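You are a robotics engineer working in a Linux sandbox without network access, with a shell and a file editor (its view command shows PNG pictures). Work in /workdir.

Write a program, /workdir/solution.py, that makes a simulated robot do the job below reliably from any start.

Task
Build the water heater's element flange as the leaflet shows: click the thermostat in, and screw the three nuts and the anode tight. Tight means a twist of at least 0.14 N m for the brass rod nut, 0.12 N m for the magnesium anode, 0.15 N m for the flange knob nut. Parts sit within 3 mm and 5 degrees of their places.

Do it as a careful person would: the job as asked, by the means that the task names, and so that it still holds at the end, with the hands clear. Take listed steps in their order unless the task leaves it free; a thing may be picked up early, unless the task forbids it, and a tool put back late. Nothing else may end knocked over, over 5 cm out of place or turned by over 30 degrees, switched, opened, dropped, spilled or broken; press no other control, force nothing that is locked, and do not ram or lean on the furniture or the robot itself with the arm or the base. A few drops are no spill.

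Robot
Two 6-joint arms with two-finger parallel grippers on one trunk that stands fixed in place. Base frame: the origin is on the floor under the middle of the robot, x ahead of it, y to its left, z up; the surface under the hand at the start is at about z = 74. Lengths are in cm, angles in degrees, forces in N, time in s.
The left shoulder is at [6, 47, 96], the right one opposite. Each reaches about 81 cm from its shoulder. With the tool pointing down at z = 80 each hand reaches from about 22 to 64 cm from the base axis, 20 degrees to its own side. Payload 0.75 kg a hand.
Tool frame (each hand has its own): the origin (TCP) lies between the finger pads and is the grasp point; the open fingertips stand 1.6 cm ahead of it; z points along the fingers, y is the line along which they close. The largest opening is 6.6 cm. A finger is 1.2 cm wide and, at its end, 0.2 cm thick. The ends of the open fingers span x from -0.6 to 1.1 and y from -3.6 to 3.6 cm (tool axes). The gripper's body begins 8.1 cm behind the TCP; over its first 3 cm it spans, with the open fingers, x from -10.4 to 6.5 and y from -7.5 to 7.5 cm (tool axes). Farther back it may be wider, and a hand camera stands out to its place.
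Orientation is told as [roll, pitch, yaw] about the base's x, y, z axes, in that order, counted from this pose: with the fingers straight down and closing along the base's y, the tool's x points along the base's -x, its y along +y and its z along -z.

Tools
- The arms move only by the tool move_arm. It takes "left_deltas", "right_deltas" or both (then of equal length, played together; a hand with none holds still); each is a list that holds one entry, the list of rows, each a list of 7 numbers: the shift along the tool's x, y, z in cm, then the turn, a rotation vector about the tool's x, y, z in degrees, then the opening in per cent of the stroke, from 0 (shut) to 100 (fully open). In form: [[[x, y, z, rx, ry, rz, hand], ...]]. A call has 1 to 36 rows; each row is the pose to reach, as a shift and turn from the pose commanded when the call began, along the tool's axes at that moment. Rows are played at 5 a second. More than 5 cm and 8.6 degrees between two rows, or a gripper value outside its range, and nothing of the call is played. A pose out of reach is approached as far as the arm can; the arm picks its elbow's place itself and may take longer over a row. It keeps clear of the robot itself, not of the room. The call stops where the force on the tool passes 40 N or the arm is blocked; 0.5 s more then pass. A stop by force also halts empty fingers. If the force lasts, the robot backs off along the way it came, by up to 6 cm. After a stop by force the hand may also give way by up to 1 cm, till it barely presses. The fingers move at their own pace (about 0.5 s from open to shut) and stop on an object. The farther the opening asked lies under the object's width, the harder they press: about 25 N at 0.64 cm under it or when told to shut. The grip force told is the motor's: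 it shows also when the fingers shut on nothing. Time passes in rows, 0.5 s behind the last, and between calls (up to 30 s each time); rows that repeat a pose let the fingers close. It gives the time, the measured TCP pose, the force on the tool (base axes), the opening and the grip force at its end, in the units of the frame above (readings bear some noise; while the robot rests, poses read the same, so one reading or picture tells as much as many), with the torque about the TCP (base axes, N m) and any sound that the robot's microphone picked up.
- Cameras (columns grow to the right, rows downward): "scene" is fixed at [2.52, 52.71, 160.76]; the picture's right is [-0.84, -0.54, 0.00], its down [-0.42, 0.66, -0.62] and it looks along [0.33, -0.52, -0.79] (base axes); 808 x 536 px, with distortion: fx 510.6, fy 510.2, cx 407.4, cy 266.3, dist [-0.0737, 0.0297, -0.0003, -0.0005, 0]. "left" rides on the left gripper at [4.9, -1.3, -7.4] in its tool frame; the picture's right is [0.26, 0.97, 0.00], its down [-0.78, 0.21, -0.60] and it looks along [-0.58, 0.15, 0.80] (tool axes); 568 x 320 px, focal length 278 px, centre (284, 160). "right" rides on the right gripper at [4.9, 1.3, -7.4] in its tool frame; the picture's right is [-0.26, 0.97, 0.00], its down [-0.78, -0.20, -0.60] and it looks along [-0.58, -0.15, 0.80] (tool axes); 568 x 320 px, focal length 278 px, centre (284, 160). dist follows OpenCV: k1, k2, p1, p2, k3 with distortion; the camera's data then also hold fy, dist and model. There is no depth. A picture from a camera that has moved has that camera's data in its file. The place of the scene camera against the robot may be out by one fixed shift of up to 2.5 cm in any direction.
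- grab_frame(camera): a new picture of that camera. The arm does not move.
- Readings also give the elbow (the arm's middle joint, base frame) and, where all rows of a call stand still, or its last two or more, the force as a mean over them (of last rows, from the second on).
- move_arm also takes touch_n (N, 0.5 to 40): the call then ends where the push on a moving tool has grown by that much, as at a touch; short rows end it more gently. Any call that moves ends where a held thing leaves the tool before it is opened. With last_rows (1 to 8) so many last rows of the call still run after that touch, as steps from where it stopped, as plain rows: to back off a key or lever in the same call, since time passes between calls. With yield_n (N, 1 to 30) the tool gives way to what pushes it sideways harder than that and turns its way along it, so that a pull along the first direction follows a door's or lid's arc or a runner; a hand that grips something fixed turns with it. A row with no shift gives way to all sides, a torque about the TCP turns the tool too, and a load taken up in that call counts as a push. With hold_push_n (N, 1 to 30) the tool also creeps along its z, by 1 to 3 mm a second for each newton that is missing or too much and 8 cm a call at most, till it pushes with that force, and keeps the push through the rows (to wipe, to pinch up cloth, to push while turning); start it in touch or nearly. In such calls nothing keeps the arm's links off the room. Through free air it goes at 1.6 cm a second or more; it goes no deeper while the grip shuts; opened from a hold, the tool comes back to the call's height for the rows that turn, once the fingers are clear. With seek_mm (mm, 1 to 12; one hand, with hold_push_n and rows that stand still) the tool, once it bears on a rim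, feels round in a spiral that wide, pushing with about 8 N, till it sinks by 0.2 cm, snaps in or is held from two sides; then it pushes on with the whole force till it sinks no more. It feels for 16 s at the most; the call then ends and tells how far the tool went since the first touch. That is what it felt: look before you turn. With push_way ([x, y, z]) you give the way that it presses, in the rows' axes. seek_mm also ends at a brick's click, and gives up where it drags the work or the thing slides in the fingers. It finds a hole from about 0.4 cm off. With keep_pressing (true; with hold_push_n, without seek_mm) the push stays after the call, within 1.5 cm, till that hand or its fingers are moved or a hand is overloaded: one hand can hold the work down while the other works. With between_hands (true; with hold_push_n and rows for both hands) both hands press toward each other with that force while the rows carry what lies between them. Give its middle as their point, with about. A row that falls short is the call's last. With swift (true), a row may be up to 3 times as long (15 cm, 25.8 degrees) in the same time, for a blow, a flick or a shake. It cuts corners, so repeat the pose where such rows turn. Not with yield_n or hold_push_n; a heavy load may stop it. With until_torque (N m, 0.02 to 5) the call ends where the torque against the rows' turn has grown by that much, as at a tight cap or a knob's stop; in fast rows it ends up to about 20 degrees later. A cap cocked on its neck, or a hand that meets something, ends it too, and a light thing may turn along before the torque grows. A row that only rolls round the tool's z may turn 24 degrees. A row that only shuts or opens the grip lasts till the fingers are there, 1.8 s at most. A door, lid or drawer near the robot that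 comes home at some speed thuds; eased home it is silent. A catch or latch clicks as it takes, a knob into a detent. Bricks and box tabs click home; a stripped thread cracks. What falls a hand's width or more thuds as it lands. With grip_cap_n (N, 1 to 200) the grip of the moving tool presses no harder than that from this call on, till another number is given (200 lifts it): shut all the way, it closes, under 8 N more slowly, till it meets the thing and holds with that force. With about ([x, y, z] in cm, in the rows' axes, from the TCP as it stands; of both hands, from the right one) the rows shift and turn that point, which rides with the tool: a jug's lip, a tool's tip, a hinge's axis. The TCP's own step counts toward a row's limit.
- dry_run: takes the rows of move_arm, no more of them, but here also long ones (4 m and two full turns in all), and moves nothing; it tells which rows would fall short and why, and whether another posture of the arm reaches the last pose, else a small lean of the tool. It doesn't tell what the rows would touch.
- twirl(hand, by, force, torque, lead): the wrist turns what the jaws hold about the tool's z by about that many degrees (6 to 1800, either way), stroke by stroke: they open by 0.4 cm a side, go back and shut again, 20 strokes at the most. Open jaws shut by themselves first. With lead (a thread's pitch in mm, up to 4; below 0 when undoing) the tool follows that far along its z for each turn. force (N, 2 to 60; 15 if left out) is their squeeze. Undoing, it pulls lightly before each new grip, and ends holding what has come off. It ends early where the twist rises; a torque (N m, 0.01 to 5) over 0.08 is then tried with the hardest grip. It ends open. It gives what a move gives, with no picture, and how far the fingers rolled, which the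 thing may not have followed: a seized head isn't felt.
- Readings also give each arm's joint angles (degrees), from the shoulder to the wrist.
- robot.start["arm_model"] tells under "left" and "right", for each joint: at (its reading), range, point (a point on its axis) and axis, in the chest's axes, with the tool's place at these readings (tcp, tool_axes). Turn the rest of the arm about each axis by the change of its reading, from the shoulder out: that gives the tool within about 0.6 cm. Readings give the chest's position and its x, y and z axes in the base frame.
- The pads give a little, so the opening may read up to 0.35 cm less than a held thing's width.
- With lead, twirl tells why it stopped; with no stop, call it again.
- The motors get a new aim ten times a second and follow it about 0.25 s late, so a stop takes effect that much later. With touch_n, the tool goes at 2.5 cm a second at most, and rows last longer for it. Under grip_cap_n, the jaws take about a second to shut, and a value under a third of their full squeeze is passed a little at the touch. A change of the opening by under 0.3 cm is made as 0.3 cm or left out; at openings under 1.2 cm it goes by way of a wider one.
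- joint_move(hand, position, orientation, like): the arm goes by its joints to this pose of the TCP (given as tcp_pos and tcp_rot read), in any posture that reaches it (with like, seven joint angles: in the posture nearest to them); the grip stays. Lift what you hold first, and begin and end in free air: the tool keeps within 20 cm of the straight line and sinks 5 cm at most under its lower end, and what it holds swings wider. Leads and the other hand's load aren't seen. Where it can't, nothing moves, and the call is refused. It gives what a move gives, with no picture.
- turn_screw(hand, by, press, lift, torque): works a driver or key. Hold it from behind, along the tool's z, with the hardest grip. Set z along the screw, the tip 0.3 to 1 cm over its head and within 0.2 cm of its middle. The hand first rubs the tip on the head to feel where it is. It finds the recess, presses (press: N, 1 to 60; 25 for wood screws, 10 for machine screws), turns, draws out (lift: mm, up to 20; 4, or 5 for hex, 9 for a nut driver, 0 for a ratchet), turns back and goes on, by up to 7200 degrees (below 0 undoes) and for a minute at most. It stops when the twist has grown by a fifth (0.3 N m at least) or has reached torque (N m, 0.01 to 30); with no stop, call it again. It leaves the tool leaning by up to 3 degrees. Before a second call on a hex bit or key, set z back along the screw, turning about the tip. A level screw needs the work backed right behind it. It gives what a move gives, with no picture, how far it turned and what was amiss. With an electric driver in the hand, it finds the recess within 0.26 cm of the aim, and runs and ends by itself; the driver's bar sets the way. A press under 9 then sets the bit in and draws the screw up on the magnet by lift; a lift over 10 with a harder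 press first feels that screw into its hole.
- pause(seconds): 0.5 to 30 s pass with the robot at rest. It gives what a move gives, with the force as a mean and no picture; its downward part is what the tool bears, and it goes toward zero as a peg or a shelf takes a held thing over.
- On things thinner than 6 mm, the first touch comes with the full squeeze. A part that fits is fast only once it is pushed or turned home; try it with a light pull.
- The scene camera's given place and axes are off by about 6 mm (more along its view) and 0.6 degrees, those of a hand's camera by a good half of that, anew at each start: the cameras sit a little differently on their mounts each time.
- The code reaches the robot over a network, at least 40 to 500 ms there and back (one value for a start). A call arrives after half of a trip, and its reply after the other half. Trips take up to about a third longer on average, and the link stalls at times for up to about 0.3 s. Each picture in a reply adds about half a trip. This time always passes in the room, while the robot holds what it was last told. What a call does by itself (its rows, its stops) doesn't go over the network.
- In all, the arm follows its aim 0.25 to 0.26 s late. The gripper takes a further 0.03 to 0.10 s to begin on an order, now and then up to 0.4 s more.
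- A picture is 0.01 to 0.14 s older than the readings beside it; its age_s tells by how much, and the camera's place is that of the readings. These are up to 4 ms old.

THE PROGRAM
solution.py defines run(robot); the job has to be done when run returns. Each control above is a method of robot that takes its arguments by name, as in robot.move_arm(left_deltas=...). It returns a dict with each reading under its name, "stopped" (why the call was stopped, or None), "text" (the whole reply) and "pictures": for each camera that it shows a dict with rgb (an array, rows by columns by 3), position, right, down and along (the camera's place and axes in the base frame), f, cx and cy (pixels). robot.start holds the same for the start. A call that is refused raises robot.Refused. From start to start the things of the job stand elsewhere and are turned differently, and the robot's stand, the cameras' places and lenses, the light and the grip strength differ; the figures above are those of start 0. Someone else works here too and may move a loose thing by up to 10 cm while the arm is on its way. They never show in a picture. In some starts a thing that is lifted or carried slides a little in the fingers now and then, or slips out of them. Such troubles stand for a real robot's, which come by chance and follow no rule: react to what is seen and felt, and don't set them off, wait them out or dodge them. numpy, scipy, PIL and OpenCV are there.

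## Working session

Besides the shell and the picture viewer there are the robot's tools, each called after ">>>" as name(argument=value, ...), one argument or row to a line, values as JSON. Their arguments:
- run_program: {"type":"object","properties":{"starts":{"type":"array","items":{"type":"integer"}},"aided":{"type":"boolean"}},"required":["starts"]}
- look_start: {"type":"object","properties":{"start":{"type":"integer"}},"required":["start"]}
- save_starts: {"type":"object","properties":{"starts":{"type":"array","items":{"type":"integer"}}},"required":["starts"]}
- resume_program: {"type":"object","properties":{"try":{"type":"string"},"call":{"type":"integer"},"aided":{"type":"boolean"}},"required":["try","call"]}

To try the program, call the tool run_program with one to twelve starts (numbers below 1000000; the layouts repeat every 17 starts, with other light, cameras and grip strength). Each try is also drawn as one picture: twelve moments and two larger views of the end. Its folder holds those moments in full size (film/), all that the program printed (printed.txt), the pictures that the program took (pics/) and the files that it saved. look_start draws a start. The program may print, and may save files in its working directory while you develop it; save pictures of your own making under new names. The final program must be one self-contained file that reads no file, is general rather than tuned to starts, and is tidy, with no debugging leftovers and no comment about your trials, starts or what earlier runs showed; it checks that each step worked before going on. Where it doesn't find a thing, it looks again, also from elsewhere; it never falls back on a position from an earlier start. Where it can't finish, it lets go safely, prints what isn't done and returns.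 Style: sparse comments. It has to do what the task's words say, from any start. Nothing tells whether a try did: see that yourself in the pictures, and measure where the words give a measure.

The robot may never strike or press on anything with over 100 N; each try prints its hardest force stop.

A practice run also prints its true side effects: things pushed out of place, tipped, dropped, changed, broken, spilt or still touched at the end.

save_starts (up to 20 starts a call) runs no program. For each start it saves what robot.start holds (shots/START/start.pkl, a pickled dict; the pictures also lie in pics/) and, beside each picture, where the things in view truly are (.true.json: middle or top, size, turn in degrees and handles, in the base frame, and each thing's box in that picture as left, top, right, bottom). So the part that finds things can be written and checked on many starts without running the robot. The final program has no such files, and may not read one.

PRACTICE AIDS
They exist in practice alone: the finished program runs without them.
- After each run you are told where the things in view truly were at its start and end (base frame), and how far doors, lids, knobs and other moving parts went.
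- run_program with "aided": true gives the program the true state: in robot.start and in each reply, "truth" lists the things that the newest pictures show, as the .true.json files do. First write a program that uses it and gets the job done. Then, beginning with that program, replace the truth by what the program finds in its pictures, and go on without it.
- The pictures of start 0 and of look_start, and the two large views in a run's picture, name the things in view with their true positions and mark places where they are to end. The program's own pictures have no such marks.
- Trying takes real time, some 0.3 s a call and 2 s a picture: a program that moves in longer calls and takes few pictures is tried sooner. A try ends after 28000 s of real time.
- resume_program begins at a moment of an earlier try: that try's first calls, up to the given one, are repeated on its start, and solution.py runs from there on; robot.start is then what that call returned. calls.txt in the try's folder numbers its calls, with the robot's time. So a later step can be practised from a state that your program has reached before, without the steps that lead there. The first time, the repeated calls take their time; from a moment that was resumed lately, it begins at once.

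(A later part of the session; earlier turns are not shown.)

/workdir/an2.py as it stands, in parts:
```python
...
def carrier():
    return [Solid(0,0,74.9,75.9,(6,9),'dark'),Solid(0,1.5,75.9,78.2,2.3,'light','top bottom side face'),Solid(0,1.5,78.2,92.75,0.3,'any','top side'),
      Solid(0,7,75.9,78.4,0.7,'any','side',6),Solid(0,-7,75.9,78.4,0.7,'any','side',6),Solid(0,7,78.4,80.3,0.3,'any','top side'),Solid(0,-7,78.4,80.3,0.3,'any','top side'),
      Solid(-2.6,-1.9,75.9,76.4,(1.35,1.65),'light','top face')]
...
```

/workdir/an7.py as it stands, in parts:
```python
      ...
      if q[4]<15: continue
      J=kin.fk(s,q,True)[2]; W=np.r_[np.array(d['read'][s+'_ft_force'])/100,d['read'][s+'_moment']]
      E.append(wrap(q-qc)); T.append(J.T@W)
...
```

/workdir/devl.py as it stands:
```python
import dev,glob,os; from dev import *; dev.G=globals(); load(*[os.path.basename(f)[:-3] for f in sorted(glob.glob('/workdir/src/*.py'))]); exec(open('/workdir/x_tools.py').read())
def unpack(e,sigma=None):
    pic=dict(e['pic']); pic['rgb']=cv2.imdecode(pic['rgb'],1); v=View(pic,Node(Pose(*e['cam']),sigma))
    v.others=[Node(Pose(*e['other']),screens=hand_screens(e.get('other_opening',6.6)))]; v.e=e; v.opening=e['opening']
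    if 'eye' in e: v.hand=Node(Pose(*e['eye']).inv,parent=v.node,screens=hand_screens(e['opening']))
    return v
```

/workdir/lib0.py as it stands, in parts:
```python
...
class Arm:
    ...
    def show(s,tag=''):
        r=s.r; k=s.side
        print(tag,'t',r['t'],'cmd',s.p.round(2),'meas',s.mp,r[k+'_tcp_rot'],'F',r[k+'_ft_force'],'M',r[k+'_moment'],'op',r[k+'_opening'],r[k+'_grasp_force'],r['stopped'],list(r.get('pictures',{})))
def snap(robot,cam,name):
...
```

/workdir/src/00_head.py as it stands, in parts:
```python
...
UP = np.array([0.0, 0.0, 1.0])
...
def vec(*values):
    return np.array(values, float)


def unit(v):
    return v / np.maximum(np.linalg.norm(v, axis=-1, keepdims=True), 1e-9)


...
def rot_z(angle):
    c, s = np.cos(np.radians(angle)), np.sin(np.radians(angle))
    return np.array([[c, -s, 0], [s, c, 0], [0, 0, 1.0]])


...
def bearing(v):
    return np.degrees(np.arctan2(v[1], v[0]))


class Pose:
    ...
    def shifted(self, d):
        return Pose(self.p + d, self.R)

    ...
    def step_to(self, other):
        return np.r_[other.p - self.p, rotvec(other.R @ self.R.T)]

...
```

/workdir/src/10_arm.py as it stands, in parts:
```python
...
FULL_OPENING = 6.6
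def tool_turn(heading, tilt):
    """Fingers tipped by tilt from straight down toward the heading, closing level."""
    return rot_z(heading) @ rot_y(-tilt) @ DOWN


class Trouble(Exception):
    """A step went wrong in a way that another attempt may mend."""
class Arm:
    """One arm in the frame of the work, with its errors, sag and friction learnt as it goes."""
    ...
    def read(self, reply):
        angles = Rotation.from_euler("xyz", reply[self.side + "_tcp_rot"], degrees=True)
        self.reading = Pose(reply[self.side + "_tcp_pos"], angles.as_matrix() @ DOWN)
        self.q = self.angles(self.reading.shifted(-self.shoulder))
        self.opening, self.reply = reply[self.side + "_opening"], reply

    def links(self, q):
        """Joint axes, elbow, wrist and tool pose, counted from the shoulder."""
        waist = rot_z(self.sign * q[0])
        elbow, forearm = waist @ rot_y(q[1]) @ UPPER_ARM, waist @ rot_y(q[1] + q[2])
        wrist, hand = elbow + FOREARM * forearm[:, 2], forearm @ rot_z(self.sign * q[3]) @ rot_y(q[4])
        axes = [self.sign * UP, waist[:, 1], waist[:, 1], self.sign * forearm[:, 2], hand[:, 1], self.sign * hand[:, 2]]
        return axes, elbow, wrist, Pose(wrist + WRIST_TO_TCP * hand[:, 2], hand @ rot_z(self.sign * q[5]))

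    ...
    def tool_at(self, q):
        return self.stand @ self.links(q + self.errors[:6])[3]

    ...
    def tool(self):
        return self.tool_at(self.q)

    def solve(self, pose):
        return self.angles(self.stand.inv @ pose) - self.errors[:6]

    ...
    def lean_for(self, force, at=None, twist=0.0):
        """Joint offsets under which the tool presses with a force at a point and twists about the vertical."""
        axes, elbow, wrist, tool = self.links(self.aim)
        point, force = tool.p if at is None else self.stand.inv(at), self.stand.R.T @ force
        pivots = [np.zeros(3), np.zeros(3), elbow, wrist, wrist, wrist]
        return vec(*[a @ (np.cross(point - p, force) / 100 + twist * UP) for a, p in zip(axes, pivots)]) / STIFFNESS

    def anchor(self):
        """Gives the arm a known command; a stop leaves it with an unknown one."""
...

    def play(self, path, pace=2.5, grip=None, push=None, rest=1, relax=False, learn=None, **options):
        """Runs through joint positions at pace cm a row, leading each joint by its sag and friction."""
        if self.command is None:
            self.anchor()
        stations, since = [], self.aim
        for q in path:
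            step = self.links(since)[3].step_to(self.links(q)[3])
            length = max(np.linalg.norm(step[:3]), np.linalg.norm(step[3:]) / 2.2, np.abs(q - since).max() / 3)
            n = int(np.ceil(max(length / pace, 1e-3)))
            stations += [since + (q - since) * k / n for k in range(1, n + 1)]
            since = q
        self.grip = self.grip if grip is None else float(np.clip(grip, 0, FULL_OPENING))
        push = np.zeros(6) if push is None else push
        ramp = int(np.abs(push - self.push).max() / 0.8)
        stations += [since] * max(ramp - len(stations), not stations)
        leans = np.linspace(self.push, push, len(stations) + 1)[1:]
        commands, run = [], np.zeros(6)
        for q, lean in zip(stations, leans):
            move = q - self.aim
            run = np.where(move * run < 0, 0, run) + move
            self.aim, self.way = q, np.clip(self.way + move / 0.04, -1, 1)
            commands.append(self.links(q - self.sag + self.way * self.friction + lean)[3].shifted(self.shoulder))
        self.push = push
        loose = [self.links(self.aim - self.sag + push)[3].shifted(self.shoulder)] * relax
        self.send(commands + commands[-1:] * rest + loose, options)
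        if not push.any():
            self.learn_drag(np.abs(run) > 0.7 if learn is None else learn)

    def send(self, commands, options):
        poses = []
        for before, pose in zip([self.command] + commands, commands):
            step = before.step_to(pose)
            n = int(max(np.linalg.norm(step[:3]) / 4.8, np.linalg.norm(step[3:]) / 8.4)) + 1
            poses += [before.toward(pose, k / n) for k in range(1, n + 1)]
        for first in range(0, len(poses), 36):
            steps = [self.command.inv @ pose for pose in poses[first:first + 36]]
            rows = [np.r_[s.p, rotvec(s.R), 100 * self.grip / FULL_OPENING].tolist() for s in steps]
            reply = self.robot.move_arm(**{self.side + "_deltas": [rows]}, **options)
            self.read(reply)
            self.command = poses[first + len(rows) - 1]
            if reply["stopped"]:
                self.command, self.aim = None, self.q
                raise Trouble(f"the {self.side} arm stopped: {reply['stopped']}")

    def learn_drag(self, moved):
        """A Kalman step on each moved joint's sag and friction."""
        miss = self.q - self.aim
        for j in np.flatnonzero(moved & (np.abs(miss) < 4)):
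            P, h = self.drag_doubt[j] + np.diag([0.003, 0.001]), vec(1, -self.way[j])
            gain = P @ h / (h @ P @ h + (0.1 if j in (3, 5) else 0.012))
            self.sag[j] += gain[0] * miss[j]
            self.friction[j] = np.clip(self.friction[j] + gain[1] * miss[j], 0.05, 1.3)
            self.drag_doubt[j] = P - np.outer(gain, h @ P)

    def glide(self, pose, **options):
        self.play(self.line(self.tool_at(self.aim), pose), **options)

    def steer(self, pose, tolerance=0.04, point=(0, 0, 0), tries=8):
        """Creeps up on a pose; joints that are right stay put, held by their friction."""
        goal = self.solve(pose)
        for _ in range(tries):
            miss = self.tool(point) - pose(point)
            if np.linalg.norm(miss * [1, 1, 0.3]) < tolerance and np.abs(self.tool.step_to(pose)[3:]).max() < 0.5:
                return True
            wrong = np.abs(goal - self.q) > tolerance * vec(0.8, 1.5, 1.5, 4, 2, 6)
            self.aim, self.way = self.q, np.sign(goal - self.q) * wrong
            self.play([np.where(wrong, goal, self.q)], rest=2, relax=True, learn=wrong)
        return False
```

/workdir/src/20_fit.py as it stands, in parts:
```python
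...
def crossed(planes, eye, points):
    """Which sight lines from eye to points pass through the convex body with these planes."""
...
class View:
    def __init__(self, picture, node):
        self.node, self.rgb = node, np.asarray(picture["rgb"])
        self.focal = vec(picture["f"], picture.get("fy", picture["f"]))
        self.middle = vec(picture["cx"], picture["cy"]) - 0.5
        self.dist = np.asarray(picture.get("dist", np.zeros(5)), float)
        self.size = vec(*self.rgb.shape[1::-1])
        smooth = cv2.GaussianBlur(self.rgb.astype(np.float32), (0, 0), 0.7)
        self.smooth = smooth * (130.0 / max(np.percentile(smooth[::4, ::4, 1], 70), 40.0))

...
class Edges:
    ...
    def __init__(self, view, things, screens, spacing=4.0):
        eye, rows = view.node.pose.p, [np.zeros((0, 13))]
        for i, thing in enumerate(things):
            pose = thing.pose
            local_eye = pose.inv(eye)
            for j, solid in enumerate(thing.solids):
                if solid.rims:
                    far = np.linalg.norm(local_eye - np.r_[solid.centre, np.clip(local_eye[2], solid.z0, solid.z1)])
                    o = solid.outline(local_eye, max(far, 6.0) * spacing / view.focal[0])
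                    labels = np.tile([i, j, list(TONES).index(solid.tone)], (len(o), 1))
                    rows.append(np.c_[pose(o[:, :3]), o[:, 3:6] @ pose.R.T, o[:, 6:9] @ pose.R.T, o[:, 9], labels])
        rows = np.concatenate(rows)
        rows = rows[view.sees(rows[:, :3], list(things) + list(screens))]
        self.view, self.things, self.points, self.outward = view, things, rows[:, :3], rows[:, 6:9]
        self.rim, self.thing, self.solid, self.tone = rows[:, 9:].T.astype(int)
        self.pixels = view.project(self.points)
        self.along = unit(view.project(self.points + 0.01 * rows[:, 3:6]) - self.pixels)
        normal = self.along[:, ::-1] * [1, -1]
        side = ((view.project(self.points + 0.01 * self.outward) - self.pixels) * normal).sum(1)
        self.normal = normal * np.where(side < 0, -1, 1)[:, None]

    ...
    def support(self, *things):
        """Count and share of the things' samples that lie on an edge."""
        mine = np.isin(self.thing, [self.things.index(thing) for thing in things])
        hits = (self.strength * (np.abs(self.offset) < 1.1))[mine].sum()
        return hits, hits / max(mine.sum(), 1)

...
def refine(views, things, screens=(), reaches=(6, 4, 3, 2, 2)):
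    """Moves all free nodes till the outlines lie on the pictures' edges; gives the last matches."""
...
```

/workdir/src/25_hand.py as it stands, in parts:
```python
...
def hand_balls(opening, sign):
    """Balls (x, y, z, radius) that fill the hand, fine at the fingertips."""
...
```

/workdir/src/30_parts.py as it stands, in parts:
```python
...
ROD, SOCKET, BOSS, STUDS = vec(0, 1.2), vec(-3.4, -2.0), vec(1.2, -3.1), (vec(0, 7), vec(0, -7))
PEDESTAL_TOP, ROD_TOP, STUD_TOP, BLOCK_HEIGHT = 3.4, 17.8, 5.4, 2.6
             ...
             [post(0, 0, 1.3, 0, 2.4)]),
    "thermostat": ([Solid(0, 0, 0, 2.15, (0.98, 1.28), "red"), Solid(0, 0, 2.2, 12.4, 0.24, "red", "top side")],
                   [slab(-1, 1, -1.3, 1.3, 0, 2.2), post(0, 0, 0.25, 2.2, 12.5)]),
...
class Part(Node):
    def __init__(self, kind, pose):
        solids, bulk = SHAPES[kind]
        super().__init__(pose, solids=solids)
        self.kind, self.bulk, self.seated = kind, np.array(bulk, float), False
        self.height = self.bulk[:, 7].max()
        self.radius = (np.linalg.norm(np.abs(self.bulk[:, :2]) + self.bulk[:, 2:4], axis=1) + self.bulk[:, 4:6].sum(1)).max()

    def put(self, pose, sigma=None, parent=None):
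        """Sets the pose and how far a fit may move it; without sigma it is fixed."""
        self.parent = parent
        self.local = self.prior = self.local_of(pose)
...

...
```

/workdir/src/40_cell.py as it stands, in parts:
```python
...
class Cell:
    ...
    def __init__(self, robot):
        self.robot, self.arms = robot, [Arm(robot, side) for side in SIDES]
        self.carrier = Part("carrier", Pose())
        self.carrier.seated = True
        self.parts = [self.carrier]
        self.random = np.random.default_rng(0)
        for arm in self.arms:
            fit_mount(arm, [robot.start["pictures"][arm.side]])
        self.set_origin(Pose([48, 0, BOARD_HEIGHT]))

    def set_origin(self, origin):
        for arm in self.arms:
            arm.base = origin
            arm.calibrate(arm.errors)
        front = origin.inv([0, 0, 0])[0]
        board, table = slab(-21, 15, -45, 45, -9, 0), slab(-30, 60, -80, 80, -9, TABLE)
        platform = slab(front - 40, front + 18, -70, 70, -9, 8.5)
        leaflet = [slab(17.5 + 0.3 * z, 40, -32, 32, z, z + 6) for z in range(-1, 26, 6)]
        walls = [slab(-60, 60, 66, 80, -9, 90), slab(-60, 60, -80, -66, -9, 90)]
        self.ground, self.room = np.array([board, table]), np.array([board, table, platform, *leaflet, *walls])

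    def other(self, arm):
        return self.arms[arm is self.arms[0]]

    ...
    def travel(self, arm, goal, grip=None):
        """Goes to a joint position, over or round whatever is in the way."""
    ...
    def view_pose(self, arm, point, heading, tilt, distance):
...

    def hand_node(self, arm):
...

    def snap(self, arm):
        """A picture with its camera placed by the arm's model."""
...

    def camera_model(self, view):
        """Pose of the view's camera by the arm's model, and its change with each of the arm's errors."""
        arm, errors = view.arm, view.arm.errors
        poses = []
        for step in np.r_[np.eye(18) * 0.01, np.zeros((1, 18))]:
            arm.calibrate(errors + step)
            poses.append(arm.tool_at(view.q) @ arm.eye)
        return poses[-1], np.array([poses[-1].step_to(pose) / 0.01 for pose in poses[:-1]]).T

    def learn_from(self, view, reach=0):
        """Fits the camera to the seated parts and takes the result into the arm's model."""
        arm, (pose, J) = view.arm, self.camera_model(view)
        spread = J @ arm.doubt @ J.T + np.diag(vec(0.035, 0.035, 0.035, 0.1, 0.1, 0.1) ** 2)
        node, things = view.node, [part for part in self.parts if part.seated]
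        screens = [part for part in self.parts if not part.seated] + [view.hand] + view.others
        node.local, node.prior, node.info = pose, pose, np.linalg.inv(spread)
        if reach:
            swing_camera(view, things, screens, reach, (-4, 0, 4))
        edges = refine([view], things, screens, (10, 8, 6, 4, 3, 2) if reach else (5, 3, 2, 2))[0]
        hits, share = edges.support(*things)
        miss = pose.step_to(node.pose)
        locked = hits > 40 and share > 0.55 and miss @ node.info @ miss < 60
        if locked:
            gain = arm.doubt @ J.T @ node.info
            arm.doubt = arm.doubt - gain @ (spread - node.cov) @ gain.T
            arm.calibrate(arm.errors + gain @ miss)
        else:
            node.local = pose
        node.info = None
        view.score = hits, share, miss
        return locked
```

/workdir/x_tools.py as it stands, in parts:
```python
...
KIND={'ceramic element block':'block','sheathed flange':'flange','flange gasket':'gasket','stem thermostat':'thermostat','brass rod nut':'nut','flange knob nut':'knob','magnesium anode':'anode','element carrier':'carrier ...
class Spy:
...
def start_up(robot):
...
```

```bash
cd /workdir
python - <<'E'
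p='/workdir/src/10_arm.py'; s=open(p).read()
a=s.index('    def steer(')
s=s[:a]+'''    def slide(self, *offsets, rest=1, **options):
        """Shifts the command through offsets; the robot plays pure shifts more exactly than turns."""
        if self.command is None:
            self.anchor()
        self.aim = self.solve(self.tool_at(self.aim).shifted(offsets[-1]))
        self.send([self.command.shifted(self.stand.R.T @ d) for d in offsets + offsets[-1:] * rest], options)

    def settle(self, pose, tolerance=0.04, point=(0, 0, 0), tries=5, sway=0.5):
        """Comes down on a pose again and again, always by the same way, so that friction repeats itself."""
        goal, aside = pose(point), sway * unit(np.cross(UP, pose.p - self.stand.p))
        if np.abs(self.tool.step_to(pose)[3:]).max() > 0.6 or np.linalg.norm(self.tool(point) - goal) > 0.6:
            self.play([self.solve(pose.shifted(2 * UP)), self.solve(pose.shifted(0.3 * UP))], pace=1.2)
        for attempt in range(tries + 1):
            miss = self.tool(point) - goal
            if attempt == tries or attempt and np.linalg.norm(miss * [1, 1, 0.3]) < tolerance:
                return miss
            mend = -miss * (0.5, 1, 0.8, 0.6)[min(attempt, 3)]
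            top = mend + 2.4 * UP + aside
            self.slide(top, top, mend + 1.4 * UP, mend + 0.6 * UP, mend + 0.2 * UP, mend)
            self.aim = self.solve(pose)

    def squeeze(self, opening, cap=None):
        """Opens or shuts the fingers while the arm stays as it is."""
        self.grip, options = float(np.clip(opening, 0, FULL_OPENING)), {}
        if cap not in (None, self.grip_cap):
            self.grip_cap = options["grip_cap_n"] = cap
        self.slide(np.zeros(3), **options)
'''
s=s.replace("def play(self, path, pace=2.5, grip=None, push=None, rest=1, relax=False, learn=None, **options):","def play(self, path, pace=2.5, grip=None, push=None, rest=1, free=True, **options):")
s=s.replace('''        loose = [self.links(self.aim - self.sag + push)[3].shifted(self.shoulder)] * relax
        self.send(commands + commands[-1:] * rest + loose, options)
        if not push.any():
            self.learn_drag(np.abs(run) > 0.7 if learn is None else learn)
''','''        self.send(commands + commands[-1:] * rest, options)
        if free and not push.any():
            self.learn_drag(np.abs(run) > 1.0)
''')
s=s.replace("np.diag([0.003, 0.001]), vec(1, -self.way[j])","np.diag([0.01, 0.001]), vec(1, -self.way[j])").replace("(0.1 if j in (3, 5) else 0.012)","(0.3 if j in (3, 5) else 0.03)")
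s=s.replace("100 * self.grip / FULL_OPENING].tolist()","100 * self.grip / FULL_OPENING].round(4).tolist()")
s=s.replace('''        return self.tool_at(self.q)
''','''        return self.tool_at(self.q)

    pose, chain = tool, []  # so that a held part can ride on the arm like on a node
''')
open(p,'w').write(s)

p='/workdir/src/40_cell.py'; s=open(p).read()
s=s.replace("self.carrier.seated = True","self.carrier.seated = self.carrier.datum = True")
s=s.replace("[part for part in self.parts if part.seated]","[part for part in self.parts if part.datum]").replace("[part for part in self.parts if not part.seated] + [view.hand] + view.others","self.screens(view, things)")
s=s.replace("locked = hits > 40 and","locked = hits > 20 and")
s=s.replace("front + 18, -70, 70, -9, 8.5)","front + 17.7, -70, 70, 2.5, 8.5)")
s=s.replace('''    def camera_model(''','''    def screens(self, view, things):
        return [part for part in self.parts if part not in things] + [view.hand] + view.others

    def camera_model(''')
s+='''
    def look(self, arm):
        view = self.snap(arm)
        self.learn_from(view)
        view.screens = [view.hand] + view.others
        return view

    def fit(self, part, views, sigma, reaches=(10, 7, 5, 3, 2)):
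        """Moves the part onto its outline in the views; gives count and share of the edges found."""
        part.put(part.pose, sigma, part.parent)
        found = refine(views, [part], [other for other in self.parts if other is not part], reaches)
        part.put(part.pose, None, part.parent)
        hits = sum(edges.support(part)[0] for edges in found)
        self.found = found
        return hits, hits / max(1, sum(len(edges.pixels) for edges in found))

    def in_sight(self, arm, q, points, ignore=()):
        """The share of the points that the arm's camera would see from q."""
        eye, hidden = (arm.tool_at(q) @ arm.eye).p, np.zeros(len(points), bool)
        for node in [part for part in self.parts if part not in ignore] + [self.hand_node(self.other(arm))]:
            back = node.pose.inv
            hidden |= np.any([crossed(planes, back(eye), back(points)) for planes in node.screens], 0)
        return 1 - hidden.mean()

    def find_view(self, arm, part, point, heading, tilt, distance, spread=(0, 12, -12, 25, -25, 40, -40)):
        """Joint position nearest to the wished view from which the point of the part shows."""
        wishes = itertools.product(spread, (0, 8, -8, 16, -16, 25, -25, 35), (0, 2.5, 5, 9, 14))
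        marks = point + np.r_[np.eye(3), -np.eye(3)] * 0.6
        for dh, dt, dd in sorted(wishes, key=lambda w: abs(w[0]) / 12 + abs(w[1]) / 12 + w[2] / 2.5):
            q = arm.solve(self.view_pose(arm, point, heading + dh, tilt + dt, distance + dd))
            if arm.slack(q) > 0 and self.gaps(arm, [q], FULL_OPENING).min() > 1.2 and self.in_sight(arm, q, marks, [part]) > 0.6:
                return q
        raise Trouble(f"the {arm.side} camera cannot get a view of the {part.kind}")
'''
open(p,'w').write(s)
p='/workdir/src/20_fit.py'; s=open(p).read()
s=s.replace("self.node, self.rgb = node, np.asarray(picture[\"rgb\"])","self.node, self.rgb, self.screens = node, np.asarray(picture[\"rgb\"]), []")
s=s.replace("list(things) + list(screens))]","[*things, *screens, *view.screens])]")
open(p,'w').write(s)
p='/workdir/src/30_parts.py'; s=open(p).read()
s=s.replace("self.kind, self.bulk, self.seated = kind, np.array(bulk, float), False","self.kind, self.bulk = kind, np.array(bulk, float)\n        self.seated = self.datum = False")
open(p,'w').write(s)
E
cat > src/50_grasp.py <<'E'


# ---------------------------------------------------------------- taking hold of parts

FINGERTIP = vec(0.79, 0, 1.71)  # the lowest corner of a tilted finger


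class Grip:
    """A way to hold a part: the tool's pose in the part's frame, and the part's width there."""

    def __init__(self, heading, tilt, low, width, ahead=0.2, aside=0.0, cost=0.0):
        R, spot = tool_turn(heading, tilt), rot_z(heading) @ [ahead, aside, low]
        self.pose = Pose(spot - R @ FINGERTIP, R)
        self.heading, self.tilt, self.low, self.width, self.cost = heading, tilt, low, width, cost
        self.opening = min(FULL_OPENING, width + 1.5)


def roominess(cell, arm, poses, opening, ignore, load=None):
    """About 1 where the hand has room and reach to spare at all the poses, below 0 where it has none."""
    path = [arm.solve(pose) for pose in poses]
    slack = arm.slack(path)
    if slack < 0:
        return -1.0
    gaps = cell.gaps(arm, path, opening, ignore, np.zeros((0, 4)) if load is None else load)
    from_tip = np.linalg.norm(hand_balls(opening, arm.sign)[:, :3] - FINGERTIP * [0, 0, 1], axis=1) - opening / 2
    wanted = np.full(gaps.shape[1], 1.5)
    wanted[:len(from_tip)] = np.clip(0.15 + 0.11 * from_tip, 0.25, 1.5)
    return min((gaps / wanted).min() * 1.6 - 0.6, 0.5 + slack / 30, 1.0)
E
cat > x_ins.py <<'E'
def tr(robot,cell,part):
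    c=[t for t in robot.truth if KIND.get(t['name'])==part.kind]
    if not c: return 'unseen'
    t=min(c,key=lambda t:np.linalg.norm(vec(*t['centre'])-cell.C-part.middle))
    return 'err %s yaw %.1f/%s lean %.1f/%s'%(part.middle-(vec(*t['centre'])-cell.C),part.pose.yaw,t['yaw']+90,part.pose.lean,t['tilt'])
SHOTS=[]
def keep(cell,tag):
    for e in cell.found:
        im=cv2.resize(e.view.rgb[:,:,::-1],None,fx=2,fy=2,interpolation=cv2.INTER_CUBIC)
        for u,o,s in zip(e.pixels,e.offset,e.strength):
            q=(u+0.5)*2-0.5; cv2.circle(im,(int(q[0]*16),int(q[1]*16)),14,(0,255,0) if abs(o)<1.1 and s>0.3 else (255,0,255),-1,cv2.LINE_AA,4)
        im=np.ascontiguousarray(im[::-1,::-1]); cv2.putText(im,tag,(260,24),0,0.8,(0,255,255),2); cv2.imwrite('o%03d_%s.jpg'%(len(SHOTS),tag),im); SHOTS.append(tag)
def pick(robot,cell,arm,part,g):
    pose=part.pose@g.pose
    cell.travel(arm,arm.solve(pose.shifted(-3.5*pose.R[:,2]+0.5*UP)),grip=FULL_OPENING)
    v=cell.look(arm); print('pre',cell.fit(part,[v],[.3,.3,.1,1,1,3]),tr(robot,cell,part)); keep(cell,'pre')
    pose=part.pose@g.pose
    arm.glide(pose.shifted(0.8*UP),pace=1.2,grip=g.opening); arm.glide(pose.shifted(0.15*UP),pace=0.4)
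    print('arrive',pose.step_to(arm.tool),'settle',arm.settle(pose,0.1,tries=2,sway=0.3))
    arm.squeeze(0); print('shut',arm.opening,arm.reply[arm.side+'_grasp_force'],pose.step_to(arm.tool))
    arm.held=part; part.put(part.pose,None,arm); arm.glide(arm.tool.shifted(4*UP),pace=1)
    v=cell.look(arm); l=part.local; print('held',cell.fit(part,[v],[.2,.2,.2,3,3,3]),(arm.tool@l).step_to(part.pose),tr(robot,cell,part),arm.opening); keep(cell,'held')
def align(robot,cell,arm,part,goal,n=2,mark=(0,0,0.8)):
    obs=cell.other(arm)
    cell.travel(arm,arm.solve(goal.shifted(1.5*UP)@part.local.inv))
    cell.travel(obs,cell.find_view(obs,part,goal(mark),bearing(arm.tool.R[:,2])+obs.sign*95,22,15),grip=FULL_OPENING)
    for k in range(n):
        print('settle',arm.settle(goal@part.local.inv,0.04,part.local.p))
        vs=[cell.look(a) for a in (arm,obs)]; before=part.pose
        print('fit',cell.fit(part,vs,[.2,.2,.2,2,2,2]),before.step_to(part.pose),'off',goal.step_to(part.pose),[np.round(v.score[:2],2) for v in vs],tr(robot,cell,part)); keep(cell,'align')
def release(cell,arm,part,g):
    part.put(part.pose); arm.held=None; arm.squeeze(g.opening)
    arm.glide(arm.tool.shifted(-3.5*arm.tool.R[:,2]+0.5*UP),pace=1,free=False)
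def best_grip(cell,arm,part,grips,goal,sym):
    def pickr(g):
        p=part.pose@g.pose; return roominess(cell,arm,[p,p.shifted(-3.5*p.R[:,2]+0.5*UP)],g.opening,[part])-g.cost
    def placer(g,G):
        p=G@g.pose; return roominess(cell,arm,[p,p.shifted(2*UP)],g.opening,[part])
    if not sym: return max(grips,key=lambda g:min(pickr(g),placer(g,goal))),goal
    g=max(grips,key=pickr); G=max([goal@Pose(R=rot_z(a-g.heading)) for a in sorted(range(-90,91,5),key=lambda a:abs(a-arm.sign*45))],key=lambda G:placer(g,G))
    print('grip',g.heading,g.tilt,pickr(g),placer(g,G),G.yaw+g.heading); return g,G
def state(arm): return '%s F%s M%s %s'%(arm.opening,arm.reply[arm.side+'_ft_force'],arm.reply[arm.side+'_moment'],[l for l in arm.reply['text'].split('\n') if 'sound' in l.lower() or 'heard' in l.lower()])
E
cat x_ins.py >> x_tools.py
cat > x_ins.py <<'E'
def run(robot):
    robot=Spy(robot); cell=start_up(robot); arm=cell.arms[0]
    th=[p for p in cell.parts if p.kind=='thermostat'][0]; cell.parts.append(Part('tray',th.pose))
    goal=Pose([*SOCKET,1.0])
    g,_=best_grip(cell,arm,th,[Grip(h,t,0.95,w) for h,w in((0,2.6),(-90,2.0)) for t in (35,30,40,25,45,20,50)],goal,False); print(g.heading,g.tilt)
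    pick(robot,cell,arm,th,g)
    align(robot,cell,arm,th,goal.shifted(0.8*UP))
    print('settle',arm.settle(goal.shifted(0.8*UP)@th.local.inv,0.03,th.local.p))
    for k in range(4):
        arm.slide(-0.4*UP); print('down',goal.step_to(th.pose),state(arm))
    for F in (3,6,9,12,16,20,25):
        arm.play([arm.aim],push=arm.lean_for(-F*UP,th.pose.p)); print('push',F,goal.step_to(th.pose),arm.q-arm.aim,state(arm))
        if 'click' in arm.reply['text']: print(arm.reply['text']); break
    arm.play([arm.solve(arm.tool)],free=False); vs=[cell.look(a) for a in cell.arms]; print(cell.fit(th,vs,[.2,.2,.2,2,2,2]),goal.step_to(th.pose),tr(robot,cell,th)); keep(cell,'in')
    release(cell,arm,th,g); th.seated=True
    blocks=sorted([p for p in cell.parts if p.kind=='block'],key=lambda p:-p.pose.p[1])
    for n,b in enumerate(blocks[:2]):
        goal=Pose([*ROD,PEDESTAL_TOP+n*BLOCK_HEIGHT])
        g,goal=best_grip(cell,arm,b,[Grip(h,42,0.45,4.6,0.4) for h in range(-180,180,10)],goal,True)
        pick(robot,cell,arm,b,g); top=goal.shifted((ROD_TOP+0.4-goal.p[2])*UP)
        align(robot,cell,arm,b,top)
        for off in ((0.3,0.2,0.12,0) if n else (0,)):
            print('settle',off,arm.settle(top.shifted([0,off,0])@b.local.inv,0.04,b.local.p))
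            for k in range(3):
                arm.slide(-0.6*UP); print('down',top.step_to(b.pose),state(arm))
            if b.pose.p[2]<ROD_TOP-0.8: break
            arm.glide(top.shifted(UP)@b.local.inv,free=False)
        else: return
        arm.glide(goal.shifted(1.5*UP)@b.local.inv,pace=1); print('low',goal.step_to(b.pose),state(arm))
        for k in range(3):
            arm.slide(-0.8*UP); print('down',goal.step_to(b.pose),state(arm))
        release(cell,arm,b,g); b.put(goal); b.seated=True; cell.look(arm); print(tr(robot,cell,b))
E
./build.sh x_tools.py x_ins.py
```

```text
1040 solution.py
```

>>> run_program(
  starts=[0],
  aided=true,
)

```text
start 0: the program crashed; ended at 147 s after 70 calls; force stops 1, the hardest at 48 N; side effects: flange base is still touched; flange stat is still touched; picture: runs/015_start0/film.png
truly, at the start (base frame, cm): ceramic element block middle [56.4, 29.4, 76.2], turned 129.0 degrees; ceramic element block middle [23.7, 3.9, 76.2], turned -37.0 degrees; ceramic element block middle [28.7, 36.1, 76.2], turned -136.0 degrees; ceramic element block middle [53.0, 20.3, 76.2], turned 147.0 degrees; ceramic element block middle [46.0, 40.2, 76.2], turned 49.0 degrees; sheathed flange middle [45.5, -19.0, 82.7], turned -90.0 degrees; flange gasket middle [32.8, -39.6, 75.5], turned -108.0 degrees; stem thermostat middle [34.5, 36.5, 81.1], turned -90.0 degrees; brass rod nut middle [45.9, 28.6, 75.6], turned 14.0 degrees; flange knob nut middle [24.8, -14.8, 76.1], turned 125.0 degrees; flange knob nut middle [32.5, -25.7, 76.1], turned -97.0 degrees; magnesium anode middle [50.5, -33.5, 84.2], turned -90.0 degrees; element carrier middle [43.5, 2.5, 83.8], turned -90.0 degrees; heater flange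 work board middle [40.5, 2.5, 76.7], turned -90.0 degrees
truly, at the end (base frame, cm): ceramic element block middle [56.4, 29.4, 76.2], turned 129.0 degrees; ceramic element block middle [28.7, 36.1, 76.2], turned -136.0 degrees; ceramic element block middle [53.0, 20.3, 76.2], turned 147.0 degrees; ceramic element block middle [46.0, 40.2, 76.2], turned 49.0 degrees; sheathed flange middle [44.6, -24.6, 82.7], turned -91.0 degrees; flange gasket middle [32.8, -39.6, 75.5], turned -108.0 degrees; stem thermostat middle [39.7, 0.5, 82.5], turned -90.0 degrees; brass rod nut middle [45.9, 28.6, 75.6], turned 14.0 degrees; flange knob nut middle [24.8, -14.8, 76.1], turned 125.0 degrees; magnesium anode middle [50.5, -33.5, 84.2], turned -90.0 degrees; heater flange work board middle [40.5, 2.5, 76.7], turned -90.0 degrees; element carrier middle [43.5, 2.5, 83.8], turned -90.0 degrees; element flange leaflet middle [74.3, 0.0, 87.3], turned -101.0 degrees
 -0.15 -0.81  0.02]
held (np.float32(140.99075), np.float32(0.8867343)) [-0.11 -0.09  0.03 -0.05  0.79 -0.25] err [-0.01  0.1   0.03] yaw -0.4/0.0 lean 1.1/0 2.5
settle [0.02 0.08 0.01]
fit (np.float32(161.11493), np.float32(0.8708915)) [-0.02 -0.09 -0.02 -0.2   0.35  0.09] off [0.05 0.01 0.01 0.29 0.09 0.55] [array([233.69,   0.93]), array([146.67,   0.77])] err [ 0.16  0.08 -0.04] yaw 0.5/1.0 lean 0.3/1
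settle [-0.1   0.09 -0.08]
fit (np.float32(166.47542), np.float32(0.8808223)) [-0.03  0.01  0.03 -0.04 -0.    0.13] off [-0.12  0.08 -0.03  0.54  0.25  0.62] [array([239.54,   0.94]), array([145.42,   0.77])] err [ 0.11  0.03 -0.08] yaw 0.6/1.0 lean 0.6/1
settle [ 0.1  -0.18  0.2 ]
down [ 0.08 -0.18  0.74  0.23 -0.1   0.19] 2.5 F[-0.8, 0.3, 1.1] M[0.11, 0.04, 0.11] []
down [ 0.13 -0.16  0.49  0.31 -0.2   0.16] 2.5 F[-1.9, 2.6, 3.6] M[0.1, 0.11, 0.12] []
down [ 0.2  -0.15  0.46  0.46 -0.51 -0.12] 2.5 F[-5.9, 8.3, 9.2] M[0.09, 0.22, -0.06] []
down [ 0.23 -0.19  0.48  0.69 -0.72 -0.35] 2.5 F[-9.1, 14.6, 16.5] M[0.05, 0.28, -0.16] []
push 3 [ 0.25 -0.18  0.44  0.38 -1.01 -0.24] [ 0.22 -0.8  -0.7  -0.58  1.42 -0.56] 2.5 F[-7.2, 6.3, 24.1] M[0.3, 0.26, 0.1] []
push 6 [ 0.34 -0.19  0.25  0.03 -0.94 -0.53] [ 0.03 -0.79 -0.34 -0.62  0.58 -0.57] 2.5 F[-6.1, 6.9, 31.4] M[0.23, 0.14, 0.11] []
push 9 [ 0.33 -0.2   0.24 -0.05 -0.94 -0.58] [ 0.02 -0.84 -0.2  -0.65  0.42 -0.52] 2.5 F[-3.8, 4.6, 34.2] M[0.17, 0.01, 0.04] []
push 12 [ 0.31 -0.23  0.1  -0.37 -0.74 -0.48] [-0.05 -0.78 -0.1  -0.46  0.04 -0.37] 2.5 F[-3.2, 3.9, 36.4] M[0.27, -0.06, 0.0] []
Traceback (most recent call last):
  File "solution.py", line 1020, in run
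    arm.play([arm.aim],push=arm.lean_for(-F*UP,th.pose.p)); print('push',F,goal.step_to(th.pose),arm.q-arm.aim,state(arm))
    ~~~~~~~~^^^^^^^^^^^^^^^^^^^^^^^^^^^^^^^^^^^^^^^^^^^^^^
  File "solution.py", line 221, in play
    self.send(commands + commands[-1:] * rest, options)
    ~~~~~~~~~^^^^^^^^^^^^^^^^^^^^^^^^^^^^^^^^^^^^^^^^^^
  File "solution.py", line 239, in send
    raise Trouble(f"the {self.side} arm stopped: {reply['stopped']}")
<run_path>.Trouble: the left arm stopped: stopped in row 2 (left hand): the force on the tool passed its limit at 48 N (the readings are from after the stop); the commanded pose is now the measured one
```

```bash
cd /workdir; ls; wc -l src/*.py x_*.py; cat build.sh
```

```text
__pycache__
an1.py
an2.py
an3.py
an4.py
an5.py
an6.py
an7.py
an8.py
an9.py
build.sh
col0.py
dev.py
devl.py
exp1.py
geo.py
kin.py
lay.py
lib0.py
mont.py
pics
runs
shots
solution.py
src
start0
t1.py
t2.py
t3.py
tmp
x_geo.py
x_ins.py
x_set.py
x_survey.py
x_tools.py
   90 src/00_head.py
  190 src/10_arm.py
  279 src/20_fit.py
   70 src/25_hand.py
   94 src/30_parts.py
  174 src/40_cell.py
   28 src/50_grasp.py
   19 x_geo.py
   32 x_ins.py
   22 x_set.py
   25 x_survey.py
   83 x_tools.py
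 1106 total
#!/bin/bash
# build.sh [extra files]: concatenates src/*.py (and the extras) to solution.py
cd /workdir; cat src/*.py "$@" > solution.py; python -m py_compile solution.py && wc -l solution.py
```

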